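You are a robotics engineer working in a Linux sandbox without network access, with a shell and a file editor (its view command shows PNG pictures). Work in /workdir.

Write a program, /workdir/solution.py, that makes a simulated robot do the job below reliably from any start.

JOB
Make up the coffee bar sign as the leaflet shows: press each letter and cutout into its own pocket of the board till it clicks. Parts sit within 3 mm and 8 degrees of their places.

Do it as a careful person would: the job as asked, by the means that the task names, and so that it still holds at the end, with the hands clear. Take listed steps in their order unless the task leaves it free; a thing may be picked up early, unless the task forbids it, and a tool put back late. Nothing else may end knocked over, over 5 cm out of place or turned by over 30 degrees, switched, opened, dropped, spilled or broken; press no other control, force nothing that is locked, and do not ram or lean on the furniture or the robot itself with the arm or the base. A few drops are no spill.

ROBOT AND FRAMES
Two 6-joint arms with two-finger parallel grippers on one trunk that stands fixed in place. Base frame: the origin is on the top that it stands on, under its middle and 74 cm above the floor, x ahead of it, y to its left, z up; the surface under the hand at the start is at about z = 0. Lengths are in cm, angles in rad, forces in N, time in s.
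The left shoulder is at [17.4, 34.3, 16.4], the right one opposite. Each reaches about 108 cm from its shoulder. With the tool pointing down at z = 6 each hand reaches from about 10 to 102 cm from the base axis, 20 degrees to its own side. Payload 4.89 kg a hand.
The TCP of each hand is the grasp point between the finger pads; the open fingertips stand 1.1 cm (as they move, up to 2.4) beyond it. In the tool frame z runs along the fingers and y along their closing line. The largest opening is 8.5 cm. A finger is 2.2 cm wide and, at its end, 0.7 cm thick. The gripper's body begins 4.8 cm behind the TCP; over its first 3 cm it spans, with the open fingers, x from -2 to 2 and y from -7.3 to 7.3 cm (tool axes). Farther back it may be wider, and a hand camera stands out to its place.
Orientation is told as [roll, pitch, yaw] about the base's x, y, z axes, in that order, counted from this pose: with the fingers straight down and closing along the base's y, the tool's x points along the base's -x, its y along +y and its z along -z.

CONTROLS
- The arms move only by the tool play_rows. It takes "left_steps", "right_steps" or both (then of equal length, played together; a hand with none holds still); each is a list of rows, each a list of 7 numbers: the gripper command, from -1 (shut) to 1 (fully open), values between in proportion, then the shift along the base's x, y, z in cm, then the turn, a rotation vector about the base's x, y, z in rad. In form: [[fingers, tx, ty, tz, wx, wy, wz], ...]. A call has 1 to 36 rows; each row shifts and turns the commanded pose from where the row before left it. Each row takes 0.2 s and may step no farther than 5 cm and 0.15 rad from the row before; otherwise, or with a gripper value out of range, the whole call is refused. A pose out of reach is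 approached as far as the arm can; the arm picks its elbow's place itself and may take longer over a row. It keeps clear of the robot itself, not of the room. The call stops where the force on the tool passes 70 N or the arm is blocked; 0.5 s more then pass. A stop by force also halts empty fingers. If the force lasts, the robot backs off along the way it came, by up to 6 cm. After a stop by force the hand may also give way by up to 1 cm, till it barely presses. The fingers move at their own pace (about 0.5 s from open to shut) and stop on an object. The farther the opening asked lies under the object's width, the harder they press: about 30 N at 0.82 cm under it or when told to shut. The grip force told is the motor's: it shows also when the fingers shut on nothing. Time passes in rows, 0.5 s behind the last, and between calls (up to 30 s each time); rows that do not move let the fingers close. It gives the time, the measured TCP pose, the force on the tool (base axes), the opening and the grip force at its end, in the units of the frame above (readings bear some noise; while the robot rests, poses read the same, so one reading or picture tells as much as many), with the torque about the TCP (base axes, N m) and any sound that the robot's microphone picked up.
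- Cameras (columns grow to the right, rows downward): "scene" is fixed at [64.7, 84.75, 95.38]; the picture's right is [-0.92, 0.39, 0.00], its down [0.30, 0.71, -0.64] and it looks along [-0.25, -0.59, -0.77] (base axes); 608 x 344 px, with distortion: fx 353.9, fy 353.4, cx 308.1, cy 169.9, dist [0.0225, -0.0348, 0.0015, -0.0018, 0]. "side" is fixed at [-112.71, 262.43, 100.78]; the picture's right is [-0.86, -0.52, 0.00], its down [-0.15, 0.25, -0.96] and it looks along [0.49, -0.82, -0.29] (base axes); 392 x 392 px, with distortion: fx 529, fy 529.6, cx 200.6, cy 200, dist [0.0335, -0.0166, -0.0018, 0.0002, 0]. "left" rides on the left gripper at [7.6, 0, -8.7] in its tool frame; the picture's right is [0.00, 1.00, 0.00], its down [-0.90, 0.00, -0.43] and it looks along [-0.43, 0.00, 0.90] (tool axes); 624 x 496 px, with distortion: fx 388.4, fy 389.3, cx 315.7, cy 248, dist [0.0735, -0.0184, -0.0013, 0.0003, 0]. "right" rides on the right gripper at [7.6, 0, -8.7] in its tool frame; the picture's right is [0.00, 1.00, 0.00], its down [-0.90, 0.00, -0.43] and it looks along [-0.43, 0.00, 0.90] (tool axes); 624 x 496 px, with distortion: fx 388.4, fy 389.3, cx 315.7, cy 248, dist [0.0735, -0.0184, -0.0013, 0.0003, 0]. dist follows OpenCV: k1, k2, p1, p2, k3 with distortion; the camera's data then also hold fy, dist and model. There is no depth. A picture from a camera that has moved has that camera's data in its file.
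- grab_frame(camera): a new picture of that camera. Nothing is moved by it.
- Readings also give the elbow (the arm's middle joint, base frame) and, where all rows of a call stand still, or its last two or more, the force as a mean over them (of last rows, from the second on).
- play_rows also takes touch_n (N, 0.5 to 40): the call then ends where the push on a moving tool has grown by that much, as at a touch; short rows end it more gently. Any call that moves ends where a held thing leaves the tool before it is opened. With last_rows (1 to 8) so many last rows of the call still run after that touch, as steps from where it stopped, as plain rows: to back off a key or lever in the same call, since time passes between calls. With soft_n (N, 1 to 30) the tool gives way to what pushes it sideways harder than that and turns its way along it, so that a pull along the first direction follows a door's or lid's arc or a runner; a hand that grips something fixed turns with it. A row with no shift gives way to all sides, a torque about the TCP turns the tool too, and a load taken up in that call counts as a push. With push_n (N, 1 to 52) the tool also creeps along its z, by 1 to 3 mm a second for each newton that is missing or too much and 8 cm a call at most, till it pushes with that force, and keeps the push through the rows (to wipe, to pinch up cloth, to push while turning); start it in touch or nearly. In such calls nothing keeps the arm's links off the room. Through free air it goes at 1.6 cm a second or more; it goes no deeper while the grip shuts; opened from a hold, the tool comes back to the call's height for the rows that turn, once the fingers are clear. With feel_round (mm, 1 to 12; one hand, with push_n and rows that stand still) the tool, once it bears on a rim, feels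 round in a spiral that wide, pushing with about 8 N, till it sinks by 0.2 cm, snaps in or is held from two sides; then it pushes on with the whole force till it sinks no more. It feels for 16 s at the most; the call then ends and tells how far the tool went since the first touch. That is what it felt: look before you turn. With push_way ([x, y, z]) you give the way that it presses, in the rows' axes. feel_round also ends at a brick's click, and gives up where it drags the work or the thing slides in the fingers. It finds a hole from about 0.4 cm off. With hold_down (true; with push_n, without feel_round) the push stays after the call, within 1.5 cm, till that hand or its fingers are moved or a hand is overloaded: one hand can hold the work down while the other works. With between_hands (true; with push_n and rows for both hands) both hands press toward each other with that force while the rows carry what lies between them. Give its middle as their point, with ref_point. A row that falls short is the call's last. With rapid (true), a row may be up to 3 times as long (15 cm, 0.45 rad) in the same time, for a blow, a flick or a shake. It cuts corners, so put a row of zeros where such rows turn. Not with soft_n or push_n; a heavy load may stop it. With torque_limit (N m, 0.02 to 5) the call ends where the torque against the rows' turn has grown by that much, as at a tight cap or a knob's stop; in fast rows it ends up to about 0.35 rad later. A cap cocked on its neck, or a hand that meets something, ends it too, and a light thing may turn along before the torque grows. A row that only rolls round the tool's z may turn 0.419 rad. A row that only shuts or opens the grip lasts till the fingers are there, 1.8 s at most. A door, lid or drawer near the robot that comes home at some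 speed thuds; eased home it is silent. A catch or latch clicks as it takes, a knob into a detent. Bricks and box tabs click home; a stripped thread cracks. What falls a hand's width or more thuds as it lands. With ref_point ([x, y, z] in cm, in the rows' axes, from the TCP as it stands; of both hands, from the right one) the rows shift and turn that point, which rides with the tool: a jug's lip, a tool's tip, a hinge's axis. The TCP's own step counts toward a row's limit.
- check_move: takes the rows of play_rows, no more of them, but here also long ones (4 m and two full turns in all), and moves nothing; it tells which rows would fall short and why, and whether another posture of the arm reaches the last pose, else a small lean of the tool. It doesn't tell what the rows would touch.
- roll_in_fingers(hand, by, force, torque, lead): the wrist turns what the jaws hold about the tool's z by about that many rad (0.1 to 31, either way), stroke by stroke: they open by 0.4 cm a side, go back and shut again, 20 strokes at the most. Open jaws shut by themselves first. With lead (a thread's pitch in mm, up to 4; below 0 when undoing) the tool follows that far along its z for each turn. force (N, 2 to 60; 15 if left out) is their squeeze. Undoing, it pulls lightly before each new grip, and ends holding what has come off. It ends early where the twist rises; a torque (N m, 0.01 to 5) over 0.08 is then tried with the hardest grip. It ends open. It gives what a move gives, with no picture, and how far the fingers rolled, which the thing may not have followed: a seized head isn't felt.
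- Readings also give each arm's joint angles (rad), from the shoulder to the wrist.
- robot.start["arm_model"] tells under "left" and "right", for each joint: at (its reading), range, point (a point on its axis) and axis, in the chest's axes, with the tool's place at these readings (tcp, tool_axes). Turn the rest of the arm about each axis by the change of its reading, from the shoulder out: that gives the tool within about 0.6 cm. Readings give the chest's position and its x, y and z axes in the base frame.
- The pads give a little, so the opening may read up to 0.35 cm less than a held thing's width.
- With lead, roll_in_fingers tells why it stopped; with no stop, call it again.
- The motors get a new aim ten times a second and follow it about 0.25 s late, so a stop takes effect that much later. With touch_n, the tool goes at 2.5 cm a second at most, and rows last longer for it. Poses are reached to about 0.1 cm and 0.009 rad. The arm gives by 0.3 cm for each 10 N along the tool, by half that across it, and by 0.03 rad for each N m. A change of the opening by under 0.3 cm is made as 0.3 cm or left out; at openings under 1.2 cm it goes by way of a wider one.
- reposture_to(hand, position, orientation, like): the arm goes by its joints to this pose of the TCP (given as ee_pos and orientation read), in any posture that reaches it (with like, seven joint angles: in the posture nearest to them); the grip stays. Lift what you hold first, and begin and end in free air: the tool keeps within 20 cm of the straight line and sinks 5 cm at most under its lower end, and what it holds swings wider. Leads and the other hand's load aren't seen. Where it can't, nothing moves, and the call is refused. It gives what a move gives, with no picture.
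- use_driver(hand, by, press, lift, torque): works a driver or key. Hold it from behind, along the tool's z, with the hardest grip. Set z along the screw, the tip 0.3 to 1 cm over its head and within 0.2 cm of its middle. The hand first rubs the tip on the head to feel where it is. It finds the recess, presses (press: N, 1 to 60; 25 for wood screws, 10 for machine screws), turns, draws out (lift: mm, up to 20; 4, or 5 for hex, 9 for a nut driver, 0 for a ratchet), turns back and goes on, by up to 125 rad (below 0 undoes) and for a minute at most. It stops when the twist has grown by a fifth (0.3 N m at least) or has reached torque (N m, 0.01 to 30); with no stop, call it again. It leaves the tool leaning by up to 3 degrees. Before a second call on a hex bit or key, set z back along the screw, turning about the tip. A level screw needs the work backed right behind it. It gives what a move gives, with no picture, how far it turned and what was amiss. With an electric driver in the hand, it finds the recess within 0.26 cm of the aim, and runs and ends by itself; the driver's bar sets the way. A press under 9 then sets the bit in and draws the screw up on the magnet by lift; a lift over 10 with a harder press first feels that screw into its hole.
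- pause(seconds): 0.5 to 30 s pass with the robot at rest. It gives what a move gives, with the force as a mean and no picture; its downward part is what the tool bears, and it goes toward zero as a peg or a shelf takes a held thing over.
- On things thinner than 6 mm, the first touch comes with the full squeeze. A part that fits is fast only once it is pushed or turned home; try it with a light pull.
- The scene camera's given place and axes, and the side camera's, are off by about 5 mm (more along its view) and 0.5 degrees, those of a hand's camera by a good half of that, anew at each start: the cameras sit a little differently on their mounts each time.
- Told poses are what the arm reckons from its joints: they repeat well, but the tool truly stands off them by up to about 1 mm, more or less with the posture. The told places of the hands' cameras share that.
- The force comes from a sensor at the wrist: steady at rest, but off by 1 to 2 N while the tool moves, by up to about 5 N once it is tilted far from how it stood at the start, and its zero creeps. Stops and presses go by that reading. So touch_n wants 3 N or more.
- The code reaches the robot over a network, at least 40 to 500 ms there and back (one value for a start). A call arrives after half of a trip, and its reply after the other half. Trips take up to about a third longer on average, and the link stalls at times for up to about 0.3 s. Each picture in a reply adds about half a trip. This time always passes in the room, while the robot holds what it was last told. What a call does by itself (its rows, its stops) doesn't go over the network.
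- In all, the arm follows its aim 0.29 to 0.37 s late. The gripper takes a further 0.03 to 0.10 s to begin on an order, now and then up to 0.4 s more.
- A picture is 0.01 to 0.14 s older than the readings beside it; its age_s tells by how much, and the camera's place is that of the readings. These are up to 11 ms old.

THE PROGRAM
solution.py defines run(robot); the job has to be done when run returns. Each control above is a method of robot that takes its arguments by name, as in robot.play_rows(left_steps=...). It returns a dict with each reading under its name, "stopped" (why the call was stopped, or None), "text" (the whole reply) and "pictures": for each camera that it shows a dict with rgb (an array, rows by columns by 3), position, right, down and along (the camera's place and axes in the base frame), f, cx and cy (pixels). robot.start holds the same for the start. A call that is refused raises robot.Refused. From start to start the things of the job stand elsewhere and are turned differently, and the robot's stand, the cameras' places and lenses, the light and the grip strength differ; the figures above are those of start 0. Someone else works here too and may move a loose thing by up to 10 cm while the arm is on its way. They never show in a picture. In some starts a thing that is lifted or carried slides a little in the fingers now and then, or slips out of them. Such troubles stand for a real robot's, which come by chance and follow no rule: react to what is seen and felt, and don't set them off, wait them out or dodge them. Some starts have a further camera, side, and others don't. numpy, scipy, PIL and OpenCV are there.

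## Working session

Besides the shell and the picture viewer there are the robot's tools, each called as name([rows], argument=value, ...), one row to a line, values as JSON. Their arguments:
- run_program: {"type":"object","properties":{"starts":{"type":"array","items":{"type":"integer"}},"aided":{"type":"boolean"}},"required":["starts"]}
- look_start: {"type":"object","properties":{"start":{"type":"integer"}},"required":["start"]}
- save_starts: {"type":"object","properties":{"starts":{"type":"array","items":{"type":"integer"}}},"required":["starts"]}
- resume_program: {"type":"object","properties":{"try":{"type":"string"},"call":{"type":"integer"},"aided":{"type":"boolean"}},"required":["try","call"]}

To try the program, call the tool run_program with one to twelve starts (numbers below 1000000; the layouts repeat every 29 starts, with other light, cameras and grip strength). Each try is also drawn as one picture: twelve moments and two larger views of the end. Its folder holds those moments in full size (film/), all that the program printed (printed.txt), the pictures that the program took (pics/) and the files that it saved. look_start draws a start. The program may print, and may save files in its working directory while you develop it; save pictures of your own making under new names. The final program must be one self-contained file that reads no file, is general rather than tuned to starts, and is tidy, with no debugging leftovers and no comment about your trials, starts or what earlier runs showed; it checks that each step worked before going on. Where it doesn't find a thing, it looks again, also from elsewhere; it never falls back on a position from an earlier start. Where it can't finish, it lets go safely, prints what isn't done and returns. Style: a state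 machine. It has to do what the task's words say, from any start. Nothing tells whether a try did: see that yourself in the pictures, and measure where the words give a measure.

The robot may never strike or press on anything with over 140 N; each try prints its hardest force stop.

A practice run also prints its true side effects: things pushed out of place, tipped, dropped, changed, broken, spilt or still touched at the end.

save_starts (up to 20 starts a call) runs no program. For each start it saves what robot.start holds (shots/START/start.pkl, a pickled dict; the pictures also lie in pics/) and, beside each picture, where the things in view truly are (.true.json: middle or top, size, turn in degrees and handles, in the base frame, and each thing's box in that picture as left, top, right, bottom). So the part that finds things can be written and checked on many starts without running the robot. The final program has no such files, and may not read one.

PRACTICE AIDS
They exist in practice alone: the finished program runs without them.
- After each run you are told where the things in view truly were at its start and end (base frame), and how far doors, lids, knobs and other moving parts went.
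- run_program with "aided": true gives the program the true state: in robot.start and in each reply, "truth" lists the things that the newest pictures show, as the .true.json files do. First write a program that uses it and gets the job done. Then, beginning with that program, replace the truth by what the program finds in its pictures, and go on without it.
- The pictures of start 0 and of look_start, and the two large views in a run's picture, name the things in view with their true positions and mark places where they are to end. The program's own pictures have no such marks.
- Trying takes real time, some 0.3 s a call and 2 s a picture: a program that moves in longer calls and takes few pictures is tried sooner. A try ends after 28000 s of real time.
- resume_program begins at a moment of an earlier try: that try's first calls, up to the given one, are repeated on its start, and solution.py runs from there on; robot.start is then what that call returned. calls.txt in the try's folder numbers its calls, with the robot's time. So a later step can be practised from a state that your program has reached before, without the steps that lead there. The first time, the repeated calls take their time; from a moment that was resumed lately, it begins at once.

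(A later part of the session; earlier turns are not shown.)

```bash
cd /workdir && cat src/p5_see.py
```

```text
# ---------------------------------------------------------------- finding things in pictures

# Colours as the first two tones, with the table top as white.
COLOURS = {"table": (0, 0), "face": (-0.05, -0.03), "wood": (0.17, -0.27), "cream": (0.03, -0.085),
           "yellow": (0.2, -0.55), "red": (0.64, -0.08), "brown": (0.31, -0.19), "blue": (-0.1, 0.03)}
# How far a guessed pose may be off, along and about x, y and z.
LYING = (3, 3, 0.15, 0.02, 0.02, 0.3)
ROUGH_BOARD = (3, 3, 0.4, 0.012, 0.012, 0.3)
KNOWN_BOARD = (0.5, 0.5, 0.06, 0.003, 0.003, 0.02)
NEAR = (14, 9, 5, 3, 2)                     # pixels within which edges are sought, round by round, from close by


def fit_edges(view, edges_at, pose, spread, reaches, axes=np.eye(3)):
    """Moves a pose until the model's edges lie on the picture's. `edges_at(pose)` gives points, directions
    and the tones that change across each. Returns the pose, the share of edges found and their number."""
    expected, frame = pose, np.kron(np.eye(2), axes)
    stiffness = frame @ np.diag(1 / np.square(spread)) @ frame.T
    for reach in reaches:
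        points, along, change = edges_at(pose)
        pixels = view.project(moved(pose, points))
        shown = view.shows(pixels, 4)
        if shown.sum() < 12:
            return pose, 0.0, 0
        points, along, change, pixels = points[shown], along[shown], change[shown], pixels[shown]
        tangent = unit(view.project(moved(pose, points + 0.02 * along)) - pixels)
        normal = tangent[:, ::-1] * (1, -1)
        miss, strength = nearest_edges(view, pixels, tangent, normal, change, reach)
        slopes = np.stack([((view.project(moved(stepped(pose, 1e-4 * axis), points)) - pixels) * normal).sum(1) / 1e-4
                           for axis in np.eye(6)], 1)
        step, pull = np.zeros(6), stiffness @ step_between(pose, expected)
        for width in (1.0, 0.6, 0.4, 0.3):
            weight = strength / (1 + ((miss - slopes @ step) / (0.3 + width * reach / 2)) ** 2) ** 2
            weighted = slopes.T * weight / (1 + reach / 4) ** 2
            step = np.linalg.solve(weighted @ slopes + stiffness, weighted @ miss + pull)
        pose = stepped(pose, step)
    found = strength * np.exp(-0.5 * ((miss - slopes @ step) / 1.3) ** 2)
    return pose, found.mean(), found.sum()


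def nearest_edges(view, pixels, tangent, normal, change, reach):
    """Along each normal, the offset of the best edge and how sure it is (0 to 1)."""
    across = np.arange(-reach - 4, reach + 5.0)
    line = pixels[:, None] + across[:, None] * normal[:, None]
    profile = np.mean([view.sample(view.tones, line + shift * tangent[:, None]) for shift in (-2, 0, 2)], 0)
    steps = (profile[:, 2:] - profile[:, :-2])
    steps = (steps[:, :-2] + 2 * steps[:, 1:-1] + steps[:, 2:]) / 4
    size = np.linalg.norm(steps * change[:, None], axis=-1)
    across, inner = across[3:-3], size[:, 1:-1]
    peak = (inner >= size[:, :-2]) & (inner >= size[:, 2:]) & view.shows(line[:, 3:-3])
    best = (peak * np.minimum(inner, 1.5 + 0.2 * inner) * np.exp(-0.5 * (across / reach) ** 2)).argmax(1)
    rows = np.arange(len(best))
    before, top, after = size[rows, best], size[rows, best + 1], size[rows, best + 2]
    offset = across[best] + np.clip(0.5 * (after - before) / np.maximum(2 * top - before - after, 1e-6), -0.5, 0.5)
    return offset, peak[rows, best] * top ** 4 / (top ** 4 + 0.6 ** 4)


def part_edges(view, kind):
    hue = 1 / min(0.35 * np.linalg.norm(COLOURS[kind.colour]), 0.07)
    points, along, first, second = np.moveaxis(kind.edges, 1, 0)

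    def edges_at(pose):
        eye = moved(inverse(pose), view.eye)
        sight = unit(eye - points)
        facing = np.c_[(sight * first).sum(1), (sight * second).sum(1)]
        ray = (points + 0.04 * (first + second))[:, None] + np.linspace(0.15, 4.5, 24)[:, None] * sight[:, None]
        shown = (facing.max(1) > 0.1) & ~kind.contains(ray).any(1)
        crease = facing.min(1) > 0
        top = first[:, 2] * eye[2] > 0
        wide = facing.max(1) * THICK * view.focal[0] / np.linalg.norm(eye) > 4
        use = shown & (top | (~crease & wide))
        change = np.where(top[:, None], (hue, hue, 1 / 0.12), (hue, hue, 1 / 0.3))
        return points[use], along[use], change[use]
    return edges_at


def board_edges(view, room, pose):
    """The board's outline, the rims of its open pockets and the top edges of the seated parts."""
    hues = (1 / 0.07, 1 / 0.07)
    rings = [(BOARD.rings[0], BOARD.half, 0.6, 1.5, 1 / 0.15)]
    covered = np.zeros_like(view.hidden)
    for i, (kind, x, y) in enumerate(POCKETS):
        if i in room.filled:
            rings += [(ring + (x, y), BOARD.half - POCKET_DEPTH + THICK, 0.4, 0.1, 1 / 0.12) for ring in kind.rings]
            view.cover(covered, moved(seat_pose(pose, i), kind.corners * 1.05))
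        else:
            rings.append((POCKET_RIMS[i], BOARD.half, 0.3, 0.1, 0))
    edges = []
    for ring, z, spacing, trim, light in rings:
        spots, sides = along_ring(ring, spacing, trim)
        points, along = lifted(spots, z), np.cross(UP, lifted(outward(ring), 0))[sides]
        free = (z > BOARD.half) | (view.sample(covered, view.project(moved(pose, points))[None])[0] == 0)
        edges.append(np.stack([points, along, np.tile((*hues, light), (len(points), 1))])[:, free])
    edges = np.concatenate(edges, 1)
    return lambda _: edges


def fit_board(view, room, pose, spread, reaches=(10, 6, 3, 2)):
    return fit_edges(view, board_edges(view, room, pose), pose, spread, reaches)


def fit_mount(sightings, board):
    """The correction of a hand camera's told place, and the board's pose, that fit all sightings best.
    A sighting is the camera's told pose with the board's pose as seen from the camera."""
    def unpack(values):
        return pose_of(values[:3], values[3:6]), board @ flat_pose(*values[6:8], 0, values[8])

    def misfit(values):
        mount, pose = unpack(values)
        return np.concatenate([values[:6] / np.repeat((0.3, 0.006), 3)] + [
            step_between(pose, told @ mount @ seen) / (0.05, 0.05, 0.06, 0.003, 0.003, 0.003)
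            for told, seen in sightings])

    return unpack(least_squares(misfit, np.zeros(9), loss="soft_l1", f_scale=2).x)


def contrast(image, shown, width):
    """What differs from its surroundings, and zero where nothing is in sight."""
    shown = shown.astype(np.float32)
    around = cv2.GaussianBlur(image * shown, (0, 0), width) / (cv2.GaussianBlur(shown, (0, 0), width) + 1e-3)
    return np.clip(image - around, -0.5, 0.5) * shown


def find_board(view, room):
    """The board's pose, if enough of it is in this picture."""
    cell, size = 0.5, 90
    middle = np.array([32, 0, BOARD_SIZE[2]])
    red = cv2.GaussianBlur(view.tones[..., 0] + view.tones[..., 2], (0, 0), 1.5)
    patch = contrast(*view.flattened(red, middle, (180, 240), cell), 2 / cell)
    guesses = []
    for yaw in np.arange(0, 2 * np.pi, 0.06):
        drawn = np.full((size, size), 200, np.uint8)
        for ring, shade in [(BOARD.rings[0], 0)] + [(rim, 255) for rim in POCKET_RIMS]:
            corners = moved(flat_pose(0, 0, 0, yaw), lifted(ring, 0))[:, :2] / cell + (size - 1) / 2
            cv2.fillPoly(drawn, [np.int32(corners * 16)], shade, cv2.LINE_AA, 4)
        model = contrast(drawn / np.float32(255), np.ones_like(drawn), 2 / cell)
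        _, score, _, place = cv2.minMaxLoc(cv2.matchTemplate(patch, model, cv2.TM_CCORR))
        x, y = middle[:2] + (np.array(place) + (size - np.array(patch.shape[::-1])) / 2) * cell
        guesses.append((score, flat_pose(x, y, BOARD.half, yaw)))
    guesses.sort(key=lambda guess: -guess[0])
    pose, quality, count = max((fit_board(view, room, pose, ROUGH_BOARD) for _, pose in guesses[:4]),
                               key=lambda fit: fit[1] * fit[2])
    return flat_pose(*pose[:2, 3], BOARD.half, yaw_of(pose)) if quality > 0.6 and count > 100 else None


def find_leaflet(views):
    """The leaflet's pose by the pattern of its pictures, and how well they match (0 to 1)."""
    cell, wide, high = 0.5, 92, 54
    drawn = np.full((high, wide), 170, np.uint8)
    sheet = [(-21, 0), (21, 0), (21, 30), (-21, 30)]
    for shade, corners in [(1.0, sheet)] + LEAFLET_PICTURES:
        cv2.fillPoly(drawn, [np.int32((np.array(corners) / cell + ((wide - 1) / 2, 3)) * 16)], 255 * shade, cv2.LINE_AA, 4)
    model = contrast(np.log(drawn.astype(np.float32)), np.ones_like(drawn), 2.5 / cell)
    right, up = np.meshgrid(np.arange(-130, 130.5) * cell, (np.arange(high) - 3) * cell)
    sheet = np.stack([np.where(up > 0, up * np.sin(LEAFLET_LEAN), up), -right, up.clip(0) * np.cos(LEAFLET_LEAN)], -1)
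    lights = [cv2.GaussianBlur(view.tones[..., 2], (0, 0), 2) for view in views]

    def match(x, yaw):
        plane = flat_pose(x, 0, 0, yaw)
        product, energy = 0, 0
        for view, light in zip(views, lights):
            pixels = view.project(moved(plane, sheet))
            shown = view.shows(pixels)
            patch = contrast(view.sample(light, pixels), shown, 2.5 / cell)
            product += cv2.matchTemplate(patch, model, cv2.TM_CCORR)[0]
            energy += cv2.matchTemplate(patch * patch + np.float32(0.01) * shown, np.ones_like(model), cv2.TM_CCORR)[0] / 2
            energy += cv2.matchTemplate(shown.astype(np.float32), model * model, cv2.TM_CCORR)[0] / 2
        score = product / (energy + 0.25 * (model * model).sum())
        along = right[0, score.argmax()] + (wide - 1) / 2 * cell
        return score.max(), x, yaw, plane @ flat_pose(0, -along, 0)

    best = max((match(x, yaw) for x in np.arange(42, 70, 1.5) for yaw in np.arange(-0.4, 0.41, 0.08)),
               key=lambda m: m[0])
    for size in (1, 0.5, 0.5, 0.25):
        best = max((match(best[1] + size * a, best[2] + size * b) for a in (-1, 0, 1) for b in (-0.05, 0, 0.05)),
                   key=lambda m: m[0])
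    return best[3], best[0]


def colour_labels(view, room):
    """For each pixel the number of its colour in COLOURS."""
    size = (view.width // 8, view.height // 8)
    pixels = np.stack(np.meshgrid(*[np.arange(n) * 8 + 3.5 for n in size]), -1)
    points = view.on_level(pixels, BOARD.half).reshape(pixels.shape[:2] + (3,))
    on_board = room.over_board(points, 1.0)
    scale = view.focal[0] / view.eye[2]
    hues = cv2.GaussianBlur(view.tones[..., :2], (0, 0), 0.8 + 0.04 * scale)
    # the table's own colour drifts a little with glare and shade
    small = cv2.resize(hues, size, interpolation=cv2.INTER_AREA)
    bare = (view.shows(pixels) & ~on_board & (np.linalg.norm(small, axis=-1) < 0.045)).astype(np.float32)
    drift = cv2.GaussianBlur(small * bare[..., None], (0, 0), 0.4 * scale)
    drift /= cv2.GaussianBlur(bare, (0, 0), 0.4 * scale)[..., None] + 0.05
    hues -= cv2.resize(drift, hues.shape[1::-1])
    off_board = cv2.resize(np.float32(~on_board), hues.shape[1::-1], interpolation=cv2.INTER_NEAREST)
    distances = []
    for name, colour in COLOURS.items():
        colour = np.float32(colour)
        palest = 0.75 - 0.3 * off_board * (np.linalg.norm(colour) > 0.2)
        amount = np.clip(hues @ colour / max(colour @ colour, 1e-6), palest, 1.2)
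        distances.append(np.linalg.norm(hues - amount[..., None] * colour, axis=-1)
                         + off_board * (name in ("face", "wood")))
    return np.argmin(distances, 0)


def shadow(view, kind, pose, middle, size, cell):
    """The part's outline as the camera sees it, drawn on the level patch round `middle`."""
    drawn = np.zeros((size, size), np.uint8)
    ends = []
    for z in (kind.half, -kind.half):
        rays = [moved(pose, lifted(ring, z)) - view.eye for ring in kind.rings]
        ends.append([np.int32(((view.eye + ray * (middle[2] - view.eye[2]) / ray[:, 2:] - middle)[:, :2] / cell
                               + (size - 1) / 2) * 16) for ray in rays])
        cv2.fillPoly(drawn, ends[-1], 1, shift=4)
    for top, bottom in zip(*ends):
        for side in np.stack([top, bottom, np.roll(bottom, 1, 0), np.roll(top, 1, 0)], 1):
            cv2.fillConvexPoly(drawn, side, 1, shift=4)
    return drawn.astype(np.float32)


def match_part(view, coloured, guesses, spread, slack, axes=np.eye(3), tries=5):
    """The Part that fits best. Each guess (kind, pose) may be `slack` cm off; `coloured` marks its colour."""
    cell, size = 0.1, 96
    middle = np.mean([pose[:3, 3] for _, pose in guesses], 0)
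    extra = int(slack / cell)
    patch, shown = view.flattened(coloured, middle, (size + 2 * extra,) * 2, cell)
    votes = (2 * patch - 1) * shown
    ranked = []
    for kind, pose in guesses:
        drawn = shadow(view, kind, pose, middle, size, cell)
        _, score, _, place = cv2.minMaxLoc(cv2.matchTemplate(votes, drawn, cv2.TM_CCORR))
        ranked.append((score, kind, shifted(pose, np.r_[(np.array(place) - extra) * cell, 0])))
    ranked.sort(key=lambda entry: -entry[0])
    scale = view.focal[0] / np.linalg.norm(middle - view.eye)
    reaches = [int(np.ceil(scale * cm)) + 1 for cm in (0.22, 0.15, 0.08, 0.04)]
    patch, shown = patch[extra:-extra, extra:-extra], shown[extra:-extra, extra:-extra]
    tried, fitted = [], []
    for _, kind, pose in ranked:
        if len(tried) < tries and not any(kind is k and kind.gap(pose, p)[1] < 0.2 and kind.gap(pose, p)[0] < 0.5
                                          for k, p in tried):
            tried.append((kind, pose))
            pose, edges, _ = fit_edges(view, part_edges(view, kind), pose, spread, reaches, axes)
            drawn = shadow(view, kind, pose, middle, size, cell)
            inside = (drawn * patch * shown).sum()
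            fitted.append((inside, (drawn * shown).sum(), drawn.sum(), edges, kind, pose))
    most = max(fit[0] for fit in fitted)
    quality, kind, pose = max(((edges * inside / (seen + most - inside + 1) * np.sqrt(seen / (area + 1)), kind, pose)
                               for inside, seen, area, edges, kind, pose in fitted), key=lambda fit: fit[0])
    return Part(kind, pose, quality, np.linalg.norm(middle - view.eye))


def has_colour(labels, colour):
    return np.float32(labels == list(COLOURS).index(colour))


def find_parts(view, room, labels):
    """The loose parts in a picture."""
    kinds = [kind for kind in KINDS.values() if room.missing(kind) > 0]
    hidden = view.hidden
    brush = np.ones((2 * int(0.2 * view.focal[0] / view.eye[2]) + 1,) * 2, np.uint8)
    found = []
    for colour in sorted({kind.colour for kind in kinds}):
        coloured, view.hidden = has_colour(labels, colour), hidden.copy()
        for part in room.seated():
            view.hide(part.kind, part.pose)
        for _ in range(2):      # parts that touch make one blob: the second round takes what the first left
            rest = cv2.morphologyEx(np.uint8(coloured) & (view.hidden == 0), cv2.MORPH_OPEN, brush)
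            _, _, boxes, centres = cv2.connectedComponentsWithStats(cv2.morphologyEx(rest, cv2.MORPH_CLOSE, brush))
            for box, centre in zip(boxes[1:], centres[1:]):
                point, right, below = view.on_level(centre + np.array([(0, 0), (1, 0), (0, 1)]), THICK / 2)
                pixel = np.linalg.norm(np.cross(right - point, below - point))
                if not (2 < box[4] * pixel < 100 and room.over_table(point) and np.linalg.norm(point - view.eye) < 75):
                    continue
                slack = max(1.2, np.sqrt(pixel) * max(box[2:4]) / 2 - 2.5)
                part = identify(view, room, coloured, [k for k in kinds if k.colour == colour], centre, slack)
                if part.quality > 0.35:
                    found.append(part)
                    view.hide(part.kind, part.pose)
                else:
                    view.hidden[box[1]:box[1] + box[3], box[0]:box[0] + box[2]] = 1
    view.hidden = hidden
    return found


def identify(view, room, coloured, kinds, pixel, slack):
    """The part at a blob of colour: one that lies as parts mostly do, or else in any other way."""
    def best(rests, levels, spread, tries):
        guesses = []
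        for level, (kind, rest) in itertools.product(levels, rests):
            x, y, _ = view.on_level(pixel, level + rest[2, 3])[0]
            alike = any(rest[2, :3] @ turn[:3, :3] @ rest[2, :3] > 0.999 for turn in kind.symmetries[1:])
            guesses += [(kind, flat_pose(x, y, level, yaw) @ rest)
                        for yaw in np.arange(0, np.pi if alike else 2 * np.pi, np.pi / 15)]
        return match_part(view, coloured, guesses, spread, slack, tries=tries)

    on_board = room.over_board(view.on_level(pixel, BOARD_SIZE[2] + THICK / 2)[0])
    level = BOARD_SIZE[2] * on_board
    part = best([(kind, rest) for kind in kinds for rest in kind.usual_rests], [level], LYING, 5)
    if part.quality < 0.8 and any(kind in room.fallen for kind in kinds):
        rests = [(kind, rest) for kind in kinds if kind in room.fallen for rest in kind.rests]
        others = [best(rests, [level], LYING, 10)]
        if room.over_board(part.pose[:3, 3], 3):
            others.append(best(rests, [level + 0.7, level + 1.4], (3, 3, 0.5, 0.3, 0.3, 0.3), 10))
        other = max(others, key=lambda p: p.quality)
        part = other if other.quality > part.quality + 0.07 else part
    return part


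def note_parts(view, room):
    """Brings the room's list of loose parts up to date with a picture; returns the parts taken from it."""
    labels = colour_labels(view, room)
    found = find_parts(view, room, labels)
    for old in list(room.loose):
        rivals = [new for new in found if np.linalg.norm((new.pose - old.pose)[:2, 3]) < 2]
        if not rivals:
            pixels = view.project(moved(old.pose, old.kind.corners * 1.3))
            if view.shows(pixels).all() and np.linalg.norm(old.pose[:3, 3] - view.eye) < old.distance + 10:
                room.loose.remove(old)
        elif rivals[0].quality > min(old.quality * old.distance / rivals[0].distance, 0.65):
            room.loose.remove(old)
        else:
            found.remove(rivals[0])
    room.loose += found
    return found


def fit_held(view, room, kind, tool, held):
    """The pose of the part in the fingers, which may have slid or swung since it was at `held`."""
    axes, spread = tool[:3, :3], (0.3, 0.2, 0.1, 0.02, 0.03, 0.1)
    pose, share, _ = fit_edges(view, part_edges(view, kind), tool @ held, spread, NEAR, axes)
    if share < 0.8:
        guesses = [(kind, tool @ pose_of((0, 0, sunk)) @ stepped(held, np.array([0, 0, 0, 0, swing, 0])))
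                   for sunk in (-0.4, 0, 0.4, 0.8) for swing in np.arange(-0.6, 0.61, 0.15)]
        coloured = has_colour(colour_labels(view, room), kind.colour)
        slid = match_part(view, coloured, guesses, (0.5, 0.2, 0.5, 0.03, 0.3, 0.1), 1.2, axes, 8).pose
        slid, slid_share, _ = fit_edges(view, part_edges(view, kind), slid, (0.5, 0.2, 0.5, 0.03, 0.3, 0.1), NEAR[2:], axes)
        if slid_share > share + 0.05:
            pose, share = slid, slid_share
    return pose if share > 0.5 else None


def is_seated(view, board, pocket):
    kind, seat = POCKETS[pocket][0], seat_pose(board, pocket)
    if view.shows(view.project(moved(seat, kind.corners))).mean() < 0.9:
        return False
    pose, share, _ = fit_edges(view, part_edges(view, kind), seat, (0.5, 0.5, 0.02, 0.01, 0.01, 0.2), (6, 4, 2))
    distance, angle = gap(pose, seat)
    return share > 0.55 and distance < 0.17 and angle < 0.1
```

```bash
cd /workdir && cat src/p6_hands.py src/p7_scout.py src/p8_plan.py
```

```text
# ---------------------------------------------------------------- driving the robot

GIVE = 0.035                    # cm that an arm yields for each newton


class Trouble(Exception):
    """A step did not go as planned."""


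class Slipped(Exception):
    """The held part has left the fingers."""


class Hands:
    """Moves the arms, keeps their latest readings and takes pictures."""

    MAX_ROWS = 36

    def __init__(self, robot, room):
        self.robot, self.room = robot, room
        self.reading = robot.start
        self.asked = {arm: FULL_OPENING for arm in room.arms}
        self.mounts = {arm: np.eye(4) for arm in room.arms}
        self.whites = {arm: np.ones(3) for arm in room.arms}
        self.clicked = False

    def postures(self):
        return {arm: self.posture(arm) for arm in self.room.arms}

    def pose(self, arm):
        pose = pose_of(self.reading[arm.name + "_ee_pos"])
        pose[:3, :3] = Rotation.from_euler("xyz", self.reading[arm.name + "_orientation"]).as_matrix()
        return pose @ HALF_TURNS["y"]

    def posture(self, arm):
        return arm.posture(self.pose(arm))

    def opening(self, arm):
        return float(np.clip(self.reading[arm.name + "_opening"], 0, FULL_OPENING))

    def lift_force(self, arm):
        return self.reading[arm.name + "_force"][2]

    def rows(self, arm, steps):
        grip = float(np.clip(2 * self.asked[arm] / FULL_OPENING - 1, -1, 1))
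        return [[grip, *map(float, step)] for step in steps]

    def play(self, arm, steps, **options):
        """Plays the steps; returns why they were stopped, or None."""
        rows = self.rows(arm, steps)
        for first in range(0, len(rows), self.MAX_ROWS):
            self.reading = self.robot.play_rows(**{arm.name + "_steps": rows[first:first + self.MAX_ROWS]}, **options)
            self.clicked |= "snap" in str(self.reading.get("heard"))
            if self.asked[arm] == 0 and self.opening(arm) < 0.4:
                raise Slipped
            if self.reading["stopped"]:
                break
        return self.reading["stopped"]

    def steps_through(self, arm, *legs):
        """Steps along straight legs, each given as (pose at its end, cm per row)."""
        steps, pose = [], self.pose(arm)
        for goal, pace in legs:
            step, pose = step_between(pose, goal), goal
            count = int(max(np.linalg.norm(step[:3]) / pace, np.linalg.norm(step[3:]) / ROW_TURN)) + 1
            steps += [step / count] * count
        return steps

    def straight(self, arm, goal, pace=2.0, **options):
        return self.play(arm, self.steps_through(arm, (goal, pace)), **options)

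    def rise(self, arm, by):
        if by > 0.05:
            self.straight(arm, shifted(self.pose(arm), by * UP))

    def clear(self, arm, load=None):
        """Rises till the hand and its load are above all that lies on the table."""
        balls = np.vstack(gripper_balls(min(self.opening(arm), self.asked[arm] or FULL_OPENING)))
        lowest = (moved(self.pose(arm), balls[:, :3])[:, 2] - balls[:, 3]).min()
        if load is not None:
            lowest = min(lowest, moved(self.pose(arm), load)[:, 2].min())
        if lowest < self.room.travel_height():
            self.rise(arm, self.room.travel_height() + 0.4 - lowest)

    def unload(self, arm):
        """Backs off by as much as the arm has given under its push."""
        for _ in range(3):
            if self.lift_force(arm) > 5:
                self.rise(arm, GIVE * self.lift_force(arm))

    def grip(self, arm, opening):
        self.asked[arm] = opening
        self.play(arm, [np.zeros(6)])

    def way_to(self, arm, goal, load=None):
        opening = max(self.opening(arm), self.asked[arm])
        return self.room.route(arm, self.posture(arm), goal, opening, load, self.posture(self.room.other(arm)))

    def can_reach(self, arm, tool, rise):
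        """Asks the robot whether the hand gets to a pose from so far above it; if not, the pose is barred."""
        way = self.way_to(arm, arm.posture(shifted(tool, rise * UP)))
        if way is not None:
            poses = [self.pose(arm), *arm.pose(np.vstack([np.linspace(a, b, 7)[1:] for a, b in zip(way, way[1:])])), tool]
            answer = self.robot.check_move(**{arm.name + "_steps": self.rows(arm, map(step_between, poses, poses[1:]))})
            short = re.search(r"fall short: row ([\d, ]+)", answer["text"])
            if not short or max(map(int, re.findall(r"\d+", short[1]))) < len(poses) - 2:
                return True
        self.room.barred.append((arm, arm.posture(tool)))
        return False

    def travel(self, arm, goal, load=None):
        """Goes to a posture round whatever is in the way."""
        self.clear(arm, load)
        way = self.way_to(arm, goal, load)
        if way is None:
            self.room.barred.append((arm, goal))
            raise Trouble(f"the {arm.name} arm has no free way")
        poses = [self.pose(arm)]
        for a, b in zip(way, way[1:]):
            fine = arm.pose(np.linspace(a, b, 60))
            used = np.r_[0, np.cumsum([max(np.divide(gap(p, q), (ROW_SHIFT, ROW_TURN))) for p, q in zip(fine, fine[1:])])]
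            pace = np.r_[0.5, np.ones(max(0, int(np.ceil(used[-1] - 1)))), 0.5]
            shares = np.interp(np.cumsum(pace) / pace.sum() * used[-1], used, np.linspace(0, 1, 60))
            poses += list(arm.pose(a + shares[:, None] * (b - a)))
            poses.append(poses[-1])
        self.play(arm, [step_between(p, q) for p, q in zip(poses, poses[1:-1])])
        self.confirm(arm, poses[-1])

    def confirm(self, arm, goal):
        distance, angle = gap(self.pose(arm), goal)
        if distance > 0.7 or angle > 0.06:
            self.room.barred.append((arm, arm.posture(goal)))
            raise Trouble(f"the {arm.name} arm fell short of its goal")

    def park(self, arm):
        if row_count(self.posture(arm), arm.parked) > 0.3:
            self.travel(arm, arm.parked)

    def go_look(self, arm, posture):
        """A picture from this posture, with the fingers wide and the other arm out of the way."""
        self.park(self.room.other(arm))
        self.clear(arm)
        self.asked[arm] = FULL_OPENING
        self.travel(arm, posture)
        return self.look(arm)

    def look(self, arm, picture=None):
        picture = picture or self.robot.grab_frame(camera=arm.name)["pictures"][arm.name]
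        balls = np.vstack([a.balls(self.posture(a), self.opening(a)) for a in self.room.arms])
        eye = moved(self.pose(arm), CAMERA_IN_TOOL[:3, 3])
        balls = balls[np.linalg.norm(balls[:, :3] - eye, axis=1) > balls[:, 3] + 4]
        view = View(picture, self.mounts[arm], balls, self.room.tall_things())
        pixels = np.stack(np.meshgrid(range(4, view.width, 8), range(4, view.height, 8)), -1).reshape(-1, 2)
        points = view.on_level(pixels, 0)
        bare = pixels[view.shows(pixels) & self.room.over_table(points) & ~self.room.over_board(points, 3)]
        if len(bare) > 600:
            colours = cv2.blur(view.rgb.astype(np.float32), (5, 5))[bare[:, 1], bare[:, 0]] + 1e-3
            self.whites[arm] = np.median(colours / colours[:, 1:2], 0)
        view.balance(self.whites[arm])
        return view


# ---------------------------------------------------------------- where to look

class Scout:
    """Keeps track of the patches of the table that still want a look and picks the view that shows most."""

    HIGH = 36.0

    def __init__(self, room):
        self.room = room
        self.cells = np.array([(x, y, 1.0) for x in range(-6, 70, 4) for y in range(-78, 82, 4)])
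        self.wanted = np.zeros(len(self.cells))
        self.views = []
        for arm in room.arms:
            postures = np.array([(-arm.side * turn, reach, self.HIGH, pitch, lean, roll)
                                 for turn in np.arange(-1.2, 1.6, 0.3) for reach in (30, 42, 54)
                                 for pitch, lean, roll in [(0.25, 0, 0), (0.75, 0, 0), (0.3, 0.4, 0), (0.7, 0.5, 0),
                                                           (0.7, -0.4, 0), (0, 0, 1.5), (0, 0, -1.5)]])
            self.views += [(arm, posture, self._in_sight(arm, posture))
                           for posture in postures[arm.in_reach(postures)]]

    def _in_sight(self, arm, posture):
        camera = arm.pose(posture) @ CAMERA_IN_TOOL
        local = moved(inverse(camera), self.cells)
        right, down = (local[:, :2] / np.maximum(local[:, 2:], 1e-3)).T
        seen = (np.abs(right) < 0.72) & (down > -0.56) & (down < np.where(np.abs(right) < 0.17, 0.5, 0.05))
        seen &= self._sharp(camera[:3, 3])
        second = self.room.other(arm)
        links = np.vstack([arm.link_centres(posture)[arm.ROOT], second.link_centres(second.parked)[arm.ROOT]])
        links -= camera[:3, 3]
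        along = unit(self.cells - camera[:3, 3]) @ links.T
        missed = (links ** 2).sum(1) - along ** 2 > (np.tile(arm.LINK_RADII[arm.ROOT], 2) + 1.5) ** 2
        return seen & (missed | (along < 0)).all(1)

    def _sharp(self, eye):
        distance = np.linalg.norm(self.cells - eye, axis=1)
        return (distance < 62) & (eye[2] / distance > 0.68)

    def want(self, centre, spread):
        """Starts afresh, with the patches round a place wanted most."""
        self.wanted = np.exp(-0.5 * (np.linalg.norm(self.cells[:, :2] - centre[:2], axis=1) / spread) ** 2) + 1e-3

    def note(self, view):
        around = self.cells[:, None] + np.array([(2.5, 0, 0), (-2.5, 0, 0), (0, 2.5, 0), (0, -2.5, 0)])
        self.wanted[view.shows(view.project(around)).all(1) & self._sharp(view.eye)] *= 0.03

    def best_views(self, now):
        """(arm, posture) by their worth; `now` holds the arms' postures. Each one handed out counts as used."""
        free = np.zeros(len(self.views), bool)
        for arm in self.room.arms:
            own = np.array([view[0] is arm for view in self.views])
            postures = np.array([view[1] for view in self.views])[own]
            free[own] = self.room.clearance(arm, postures, FULL_OPENING, travelling=True) > 0.5
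        worth = []
        for arm, posture, seen in self.views:
            second = self.room.other(arm)
            rows = row_count(now[arm], posture) + row_count(now[second], second.parked)
            worth.append(self.wanted[seen].sum() / (30 + rows))
        for i in np.argsort(worth)[::-1]:
            if free[i]:
                arm, posture, seen = self.views[i]
                self.wanted[seen] *= 0.4
                yield arm, posture

    def views_of(self, arm, point, distance, start):
        """Postures in which the camera has a point in plain sight, each from as new a side as can be."""
        room, second = self.room, self.room.other(arm)
        sight = CAMERA_IN_TOOL[:3, :3] @ unit(np.array([0, -0.15, 1]))
        tool_at_point = pose_of(-CAMERA_IN_TOOL[:3, 3] - distance * sight)
        yaws, tilts = (grid.ravel() for grid in np.meshgrid(np.arange(16) * np.pi / 8, (0, 0.4, -0.3, 0.75)))
        tools = np.array([flat_pose(*point, yaw) @ pose_of(rotvec=(0, np.pi + tilt, 0)) @ tool_at_point
                          for yaw, tilt in zip(yaws, tilts)])
        postures, eyes = arm.posture(tools), (tools @ CAMERA_IN_TOOL)[:, None, :3, 3]
        rays, radii = point + np.linspace(0.35, 0.9, 8)[:, None] * (eyes - point), np.full(8, 1.5)
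        links = np.vstack([a.link_centres(a.parked)[:3] for a in (arm, second)])
        free = np.min([room.clearance(arm, postures, FULL_OPENING, travelling=True) - 0.3,
                       ball_gaps(rays, radii, links, np.tile(arm.LINK_RADII[:3], 2))]
                      + [solid_gaps(body, pose, rays, radii) for body, pose in room.tall_things()], 0) > 0
        novelty = np.full(len(yaws), 2.2)
        while free.any():
            cost = row_count(start, postures) + 30 * np.abs(tilts) - 30 * novelty
            best = np.where(free, cost, np.inf).argmin()
            start, free[best] = postures[best], False
            novelty = np.minimum(novelty, np.arccos(np.cos(yaws - yaws[best])))
            yield start


# ---------------------------------------------------------------- choosing grasps

LOOK_HEIGHT = 7.0               # above its grasp, the hand stops to look at a part
TILTS = (0, 15, 35, 45, 55)     # degrees about the closing line
WIDE, NARROW = 1.8, 0.8         # how far beyond a part's width the fingers open


class Grasp:
    """The tool's pose in a part's frame, with the width between the pads."""

    def __init__(self, tool, width, cost):
        self.tool, self.width, self.cost = tool, width, cost


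class Move:
    """One pick and place. Without a pocket the part is only set down, to be taken anew."""

    def __init__(self, arm, part, grasp, opening, goal, pocket=None):
        self.arm, self.part, self.grasp, self.opening, self.goal, self.pocket = arm, part, grasp, opening, goal, pocket
        self.pick = part.pose @ grasp.tool


def grasps(kind, pose, tilts):
    """The ways to take a part that lies at this pose."""
    found = []
    for (number, (axis, centre, width)), turn in itertools.product(enumerate(kind.grips), kind.symmetries):
        closing, point = pose[:3, :3] @ turn[:3, :3] @ axis, moved(pose @ turn, centre)
        if abs(closing[2]) > 0.4:
            continue
        down = unit(closing[2] * closing - UP)
        point = point - down * max(0, moved(pose, kind.corners)[:, 2].max() - point[2] - 1.5)
        for y, tilt in itertools.product((closing, -closing), {sign * t for t in tilts for sign in (1, -1)}):
            z = np.cos(np.radians(tilt)) * down + np.sin(np.radians(tilt)) * np.cross(y, down)
            for rise in (0, 0.2, 0.45):
                tool = pose_of(point - rise * down + (0.05 - fingertip(width)) * z)
                tool[:3, :3] = np.c_[np.cross(y, z), y, z]
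                tool = inverse(pose) @ tool
                if not any(np.abs(tool - grasp.tool).max() < 0.1 for grasp in found):
                    found.append(Grasp(tool, width, 8 * number + 0.6 * abs(tilt) + 30 * rise))
    return found


class Planner:
    def __init__(self, room):
        self.room = room

    def spare(self, arm, tools, width, opening, floor, but, top=LOOK_HEIGHT):
        """For each tool pose the room to spare on the way straight down to it and as the fingers shut."""
        corner = (tools[:, 2, 3] + fingertip(width) * tools[:, 2, 2] - 1.1 * np.abs(tools[:, 2, 0])
                  - width / 2 * np.abs(tools[:, 2, 1]))
        spare = np.where((corner > floor + 0.22) & (tools[:, 2, 2] < -0.5), 1.0, -1.0)
        for rise, wide in ((0, opening), (top, opening), (0, width), (1.2, opening), (top / 2, opening)):
            free = spare > 0
            if free.any():
                postures = arm.posture(shifted(tools[free], rise * UP))
                spare[free] = np.minimum(spare[free], self.room.clearance(arm, postures, wide, but=but))
        return spare

    def usable(self, arm, pose, options, beyond, floor, but, top=LOOK_HEIGHT):
        """Those of the grasps that are free with the part at this pose."""
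        free = []
        for width in {grasp.width for grasp in options}:
            alike = [grasp for grasp in options if grasp.width == width]
            tools = np.array([pose @ grasp.tool for grasp in alike])
            spare = self.spare(arm, tools, width, min(width + beyond, FULL_OPENING), floor, but, top)
            free += [grasp for grasp, room in zip(alike, spare) if room > 0]
        return free

    def seatings(self, pocket, but=None):
        """(arm, grasp) with which a part can be pressed into a pocket, the tool as upright as can be."""
        seat = seat_pose(self.room.board, pocket)
        for tilts in (TILTS[:1], TILTS[1:2], TILTS[2:3], TILTS[3:]):
            options = grasps(POCKETS[pocket][0], seat, tilts)
            found = [(arm, grasp) for arm in self.room.arms
                     for grasp in self.usable(arm, seat, options, NARROW, BOARD_SIZE[2], but, 3.5)]
            if found:
                least = min(grasp.cost for _, grasp in found)
                return [(arm, grasp) for arm, grasp in found if grasp.cost < least + 4]
        return []

    def picks(self, arm, part, options, but):
        """(grasp, opening) for those grasps with which the arm can take the part."""
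        wide = self.usable(arm, part.pose, options, WIDE, 0, but)
        narrow = self.usable(arm, part.pose, [grasp for grasp in options if grasp not in wide], NARROW, 0, but)
        return ([(grasp, min(grasp.width + WIDE, FULL_OPENING)) for grasp in wide]
                + [(grasp, grasp.width + NARROW) for grasp in narrow])

    def insertions(self, part, pocket, seatings, but):
        """The moves that bring a part straight into its pocket."""
        moves, seat = [], seat_pose(self.room.board, pocket)
        for turn, arm in itertools.product(part.kind.symmetries, self.room.arms):
            if (part.pose @ turn)[2, 2] > 0.8:
                options = [Grasp(turn @ grasp.tool, grasp.width, grasp.cost) for a, grasp in seatings if a is arm]
                moves += [Move(arm, part, grasp, opening, seat @ inverse(turn), pocket)
                          for grasp, opening in self.picks(arm, part, options, but)]
        return moves

    def spots(self, part, but):
        """Bare places on the table, the handiest first."""
        room = self.room
        cells = np.array([(x, room.board[1, 3] + y, 0) for x in range(12, 56, 3) for y in range(-45, 46, 3)])
        things = room.low_things(but) + room.tall_things()
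        free = np.min([(moved(inverse(pose), cells + UP) @ body.planes[:, :3].T + body.planes[:, 3]).max(1)
                       for body, pose in things], 0) - part.kind.radius
        foot = np.min([np.linalg.norm(cells - arm.base, axis=1) for arm in room.arms], 0)
        cost = (np.linalg.norm(cells - part.pose[:3, 3], axis=1) + np.linalg.norm(cells - room.board[:3, 3], axis=1)
                - 6 * np.minimum(free, 8) + 3 * np.maximum(30 - foot, 0))
        chosen = []
        for i in np.argsort(cost):
            if free[i] > 2 and foot[i] > 15 and all(np.linalg.norm(cells[i] - spot) > 7 for spot in chosen):
                chosen.append(cells[i])
        return chosen

    def set_downs(self, arm, part, options, rests, spot, but):
        """(grasp, goal) with which the arm can leave the part on this spot, lying in one of these ways."""
        goals = [flat_pose(*spot, yaw) @ rest for rest in rests for yaw in np.arange(12) * np.pi / 6]
        for width in {grasp.width for grasp in options}:
            pairs = [(grasp, goal) for grasp in options if grasp.width == width for goal in goals
                     if abs((goal @ grasp.tool)[2, 1]) < 0.15]
            if pairs:
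                tools = np.array([goal @ grasp.tool for grasp, goal in pairs])
                spare = self.spare(arm, tools, width, width + NARROW, 0, but)
                yield from (pair for pair, room in zip(pairs, spare) if room > 0.1)

    def transfers(self, part, flips, now, but, spots):
        """Moves that set a part down elsewhere, so many flips from face up, the handiest first."""
        kind = part.kind
        rests = [rest @ turn for rest in kind.rests for turn in kind.symmetries if kind.flips(rest) == flips]
        if flips == kind.flips(part.pose):
            rests = [max(rests, key=lambda rest: rest[2, :3] @ part.pose[2, :3])]
        options = grasps(kind, part.pose, TILTS)
        picks = {arm: dict(self.picks(arm, part, options, but)) for arm in self.room.arms}
        for spot in self.spots(part, but)[:spots]:
            moves = []
            for arm, openings in picks.items():
                handy = [grasp for grasp in openings if any((rest @ grasp.tool)[2, 2] < -0.5 for rest in rests)]
                handy.sort(key=lambda grasp: grasp.cost + 0.6 * min(
                    np.degrees(np.arccos(-(rest @ grasp.tool)[2, 2].clip(-1, 1))) for rest in rests))
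                moves += [Move(arm, part, grasp, openings[grasp], goal)
                          for grasp, goal in self.set_downs(arm, part, handy[:8], rests, spot, but)]
            moves.sort(key=lambda move: self.cost(move, now))
            goals = []
            for move in moves:
                if not any(kind.gap(move.goal, goal)[1] < 0.8 for goal in goals):
                    goals.append(move.goal)
                    yield move

    def cost(self, move, now):
        arm, second = move.arm, self.room.other(move.arm)
        pick, place = arm.posture(move.pick), arm.posture(move.goal @ move.grasp.tool)
        rows = row_count(now[arm], pick) + row_count(pick, place) + row_count(now[second], second.parked)
        return (move.grasp.cost + 0.3 * rows + 12 * (move.opening < move.grasp.width + 1)
                + 30 * (1 - min(move.part.quality, 0.7)))

    def first_move(self, part, pocket, seatings, now, steps, but):
        """The first of so many moves that bring a part into its pocket, or None."""
        if steps == 1:
            return min(self.insertions(part, pocket, seatings, but), key=lambda m: self.cost(m, now), default=None)
        flips = part.kind.flips(part.pose)
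        for left in range(max(flips - 1, 0), min(flips, steps - 2) + 1):
            for move in itertools.islice(self.transfers(part, left, now, but, 12), 40 if steps == 2 else 5):
                if self.first_move(Part(part.kind, move.goal), pocket, seatings, now, steps - 1, but):
                    return move
        return None

    def plan(self, pocket, parts, now):
        """The best next move towards filling a pocket with one of these parts, or None."""
        seatings = self.seatings(pocket)
        for steps in range(1, 5 if seatings else 0):
            moves = [self.first_move(part, pocket, seatings, now, steps, part) for part in parts]
            if any(moves):
                return min(filter(None, moves), key=lambda move: self.cost(move, now))
        return None

    def aside(self, move, tool, held):
        """A move that leaves a part, which is already held, on a bare spot; or None."""
        part = Part(move.part.kind, tool @ held)
        grasp = Grasp(inverse(held), move.grasp.width, 0)
        rest = max((rest @ turn for rest in part.kind.rests for turn in part.kind.symmetries),
                   key=lambda rest: rest[2, :3] @ part.pose[2, :3])
        for lift, spot in itertools.product((0, 0.5), self.spots(part, None)[:12]):
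            goals = [goal for _, goal in self.set_downs(move.arm, part, [grasp], [rest], spot + lift * UP, None)]
            if goals:
                return Move(move.arm, part, grasp, move.opening, min(goals, key=lambda goal: gap(goal, part.pose)[1]))
        return None

    def pressings(self, pocket, now):
        """(arm, tool pose, opening) with which both fingertips rest on a seated part, the handiest first."""
        kind, seat = POCKETS[pocket][0], seat_pose(self.room.board, pocket)
        found = []
        for grasp, arm in itertools.product(grasps(kind, seat, TILTS[:3]), self.room.arms):
            opening, tool = max(grasp.width - 1.8, 0.1), seat @ grasp.tool
            corner = tool[2, 3] + fingertip(opening) * tool[2, 2] - 1.1 * abs(tool[2, 0])
            tool = shifted(tool, (seat[2, 3] + THICK / 2 - corner) * UP)
            postures = arm.posture(np.array([shifted(tool, rise * UP) for rise in (0.3, 2)]))
            if grasp.width == kind.grips[0][2] and self.room.clearance(arm, postures, opening).min() > 0:
                found.append((grasp.cost + 0.3 * row_count(now[arm], postures[1]), arm, tool, opening))
        return [entry[1:] for entry in sorted(found, key=lambda entry: entry[0])]
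```

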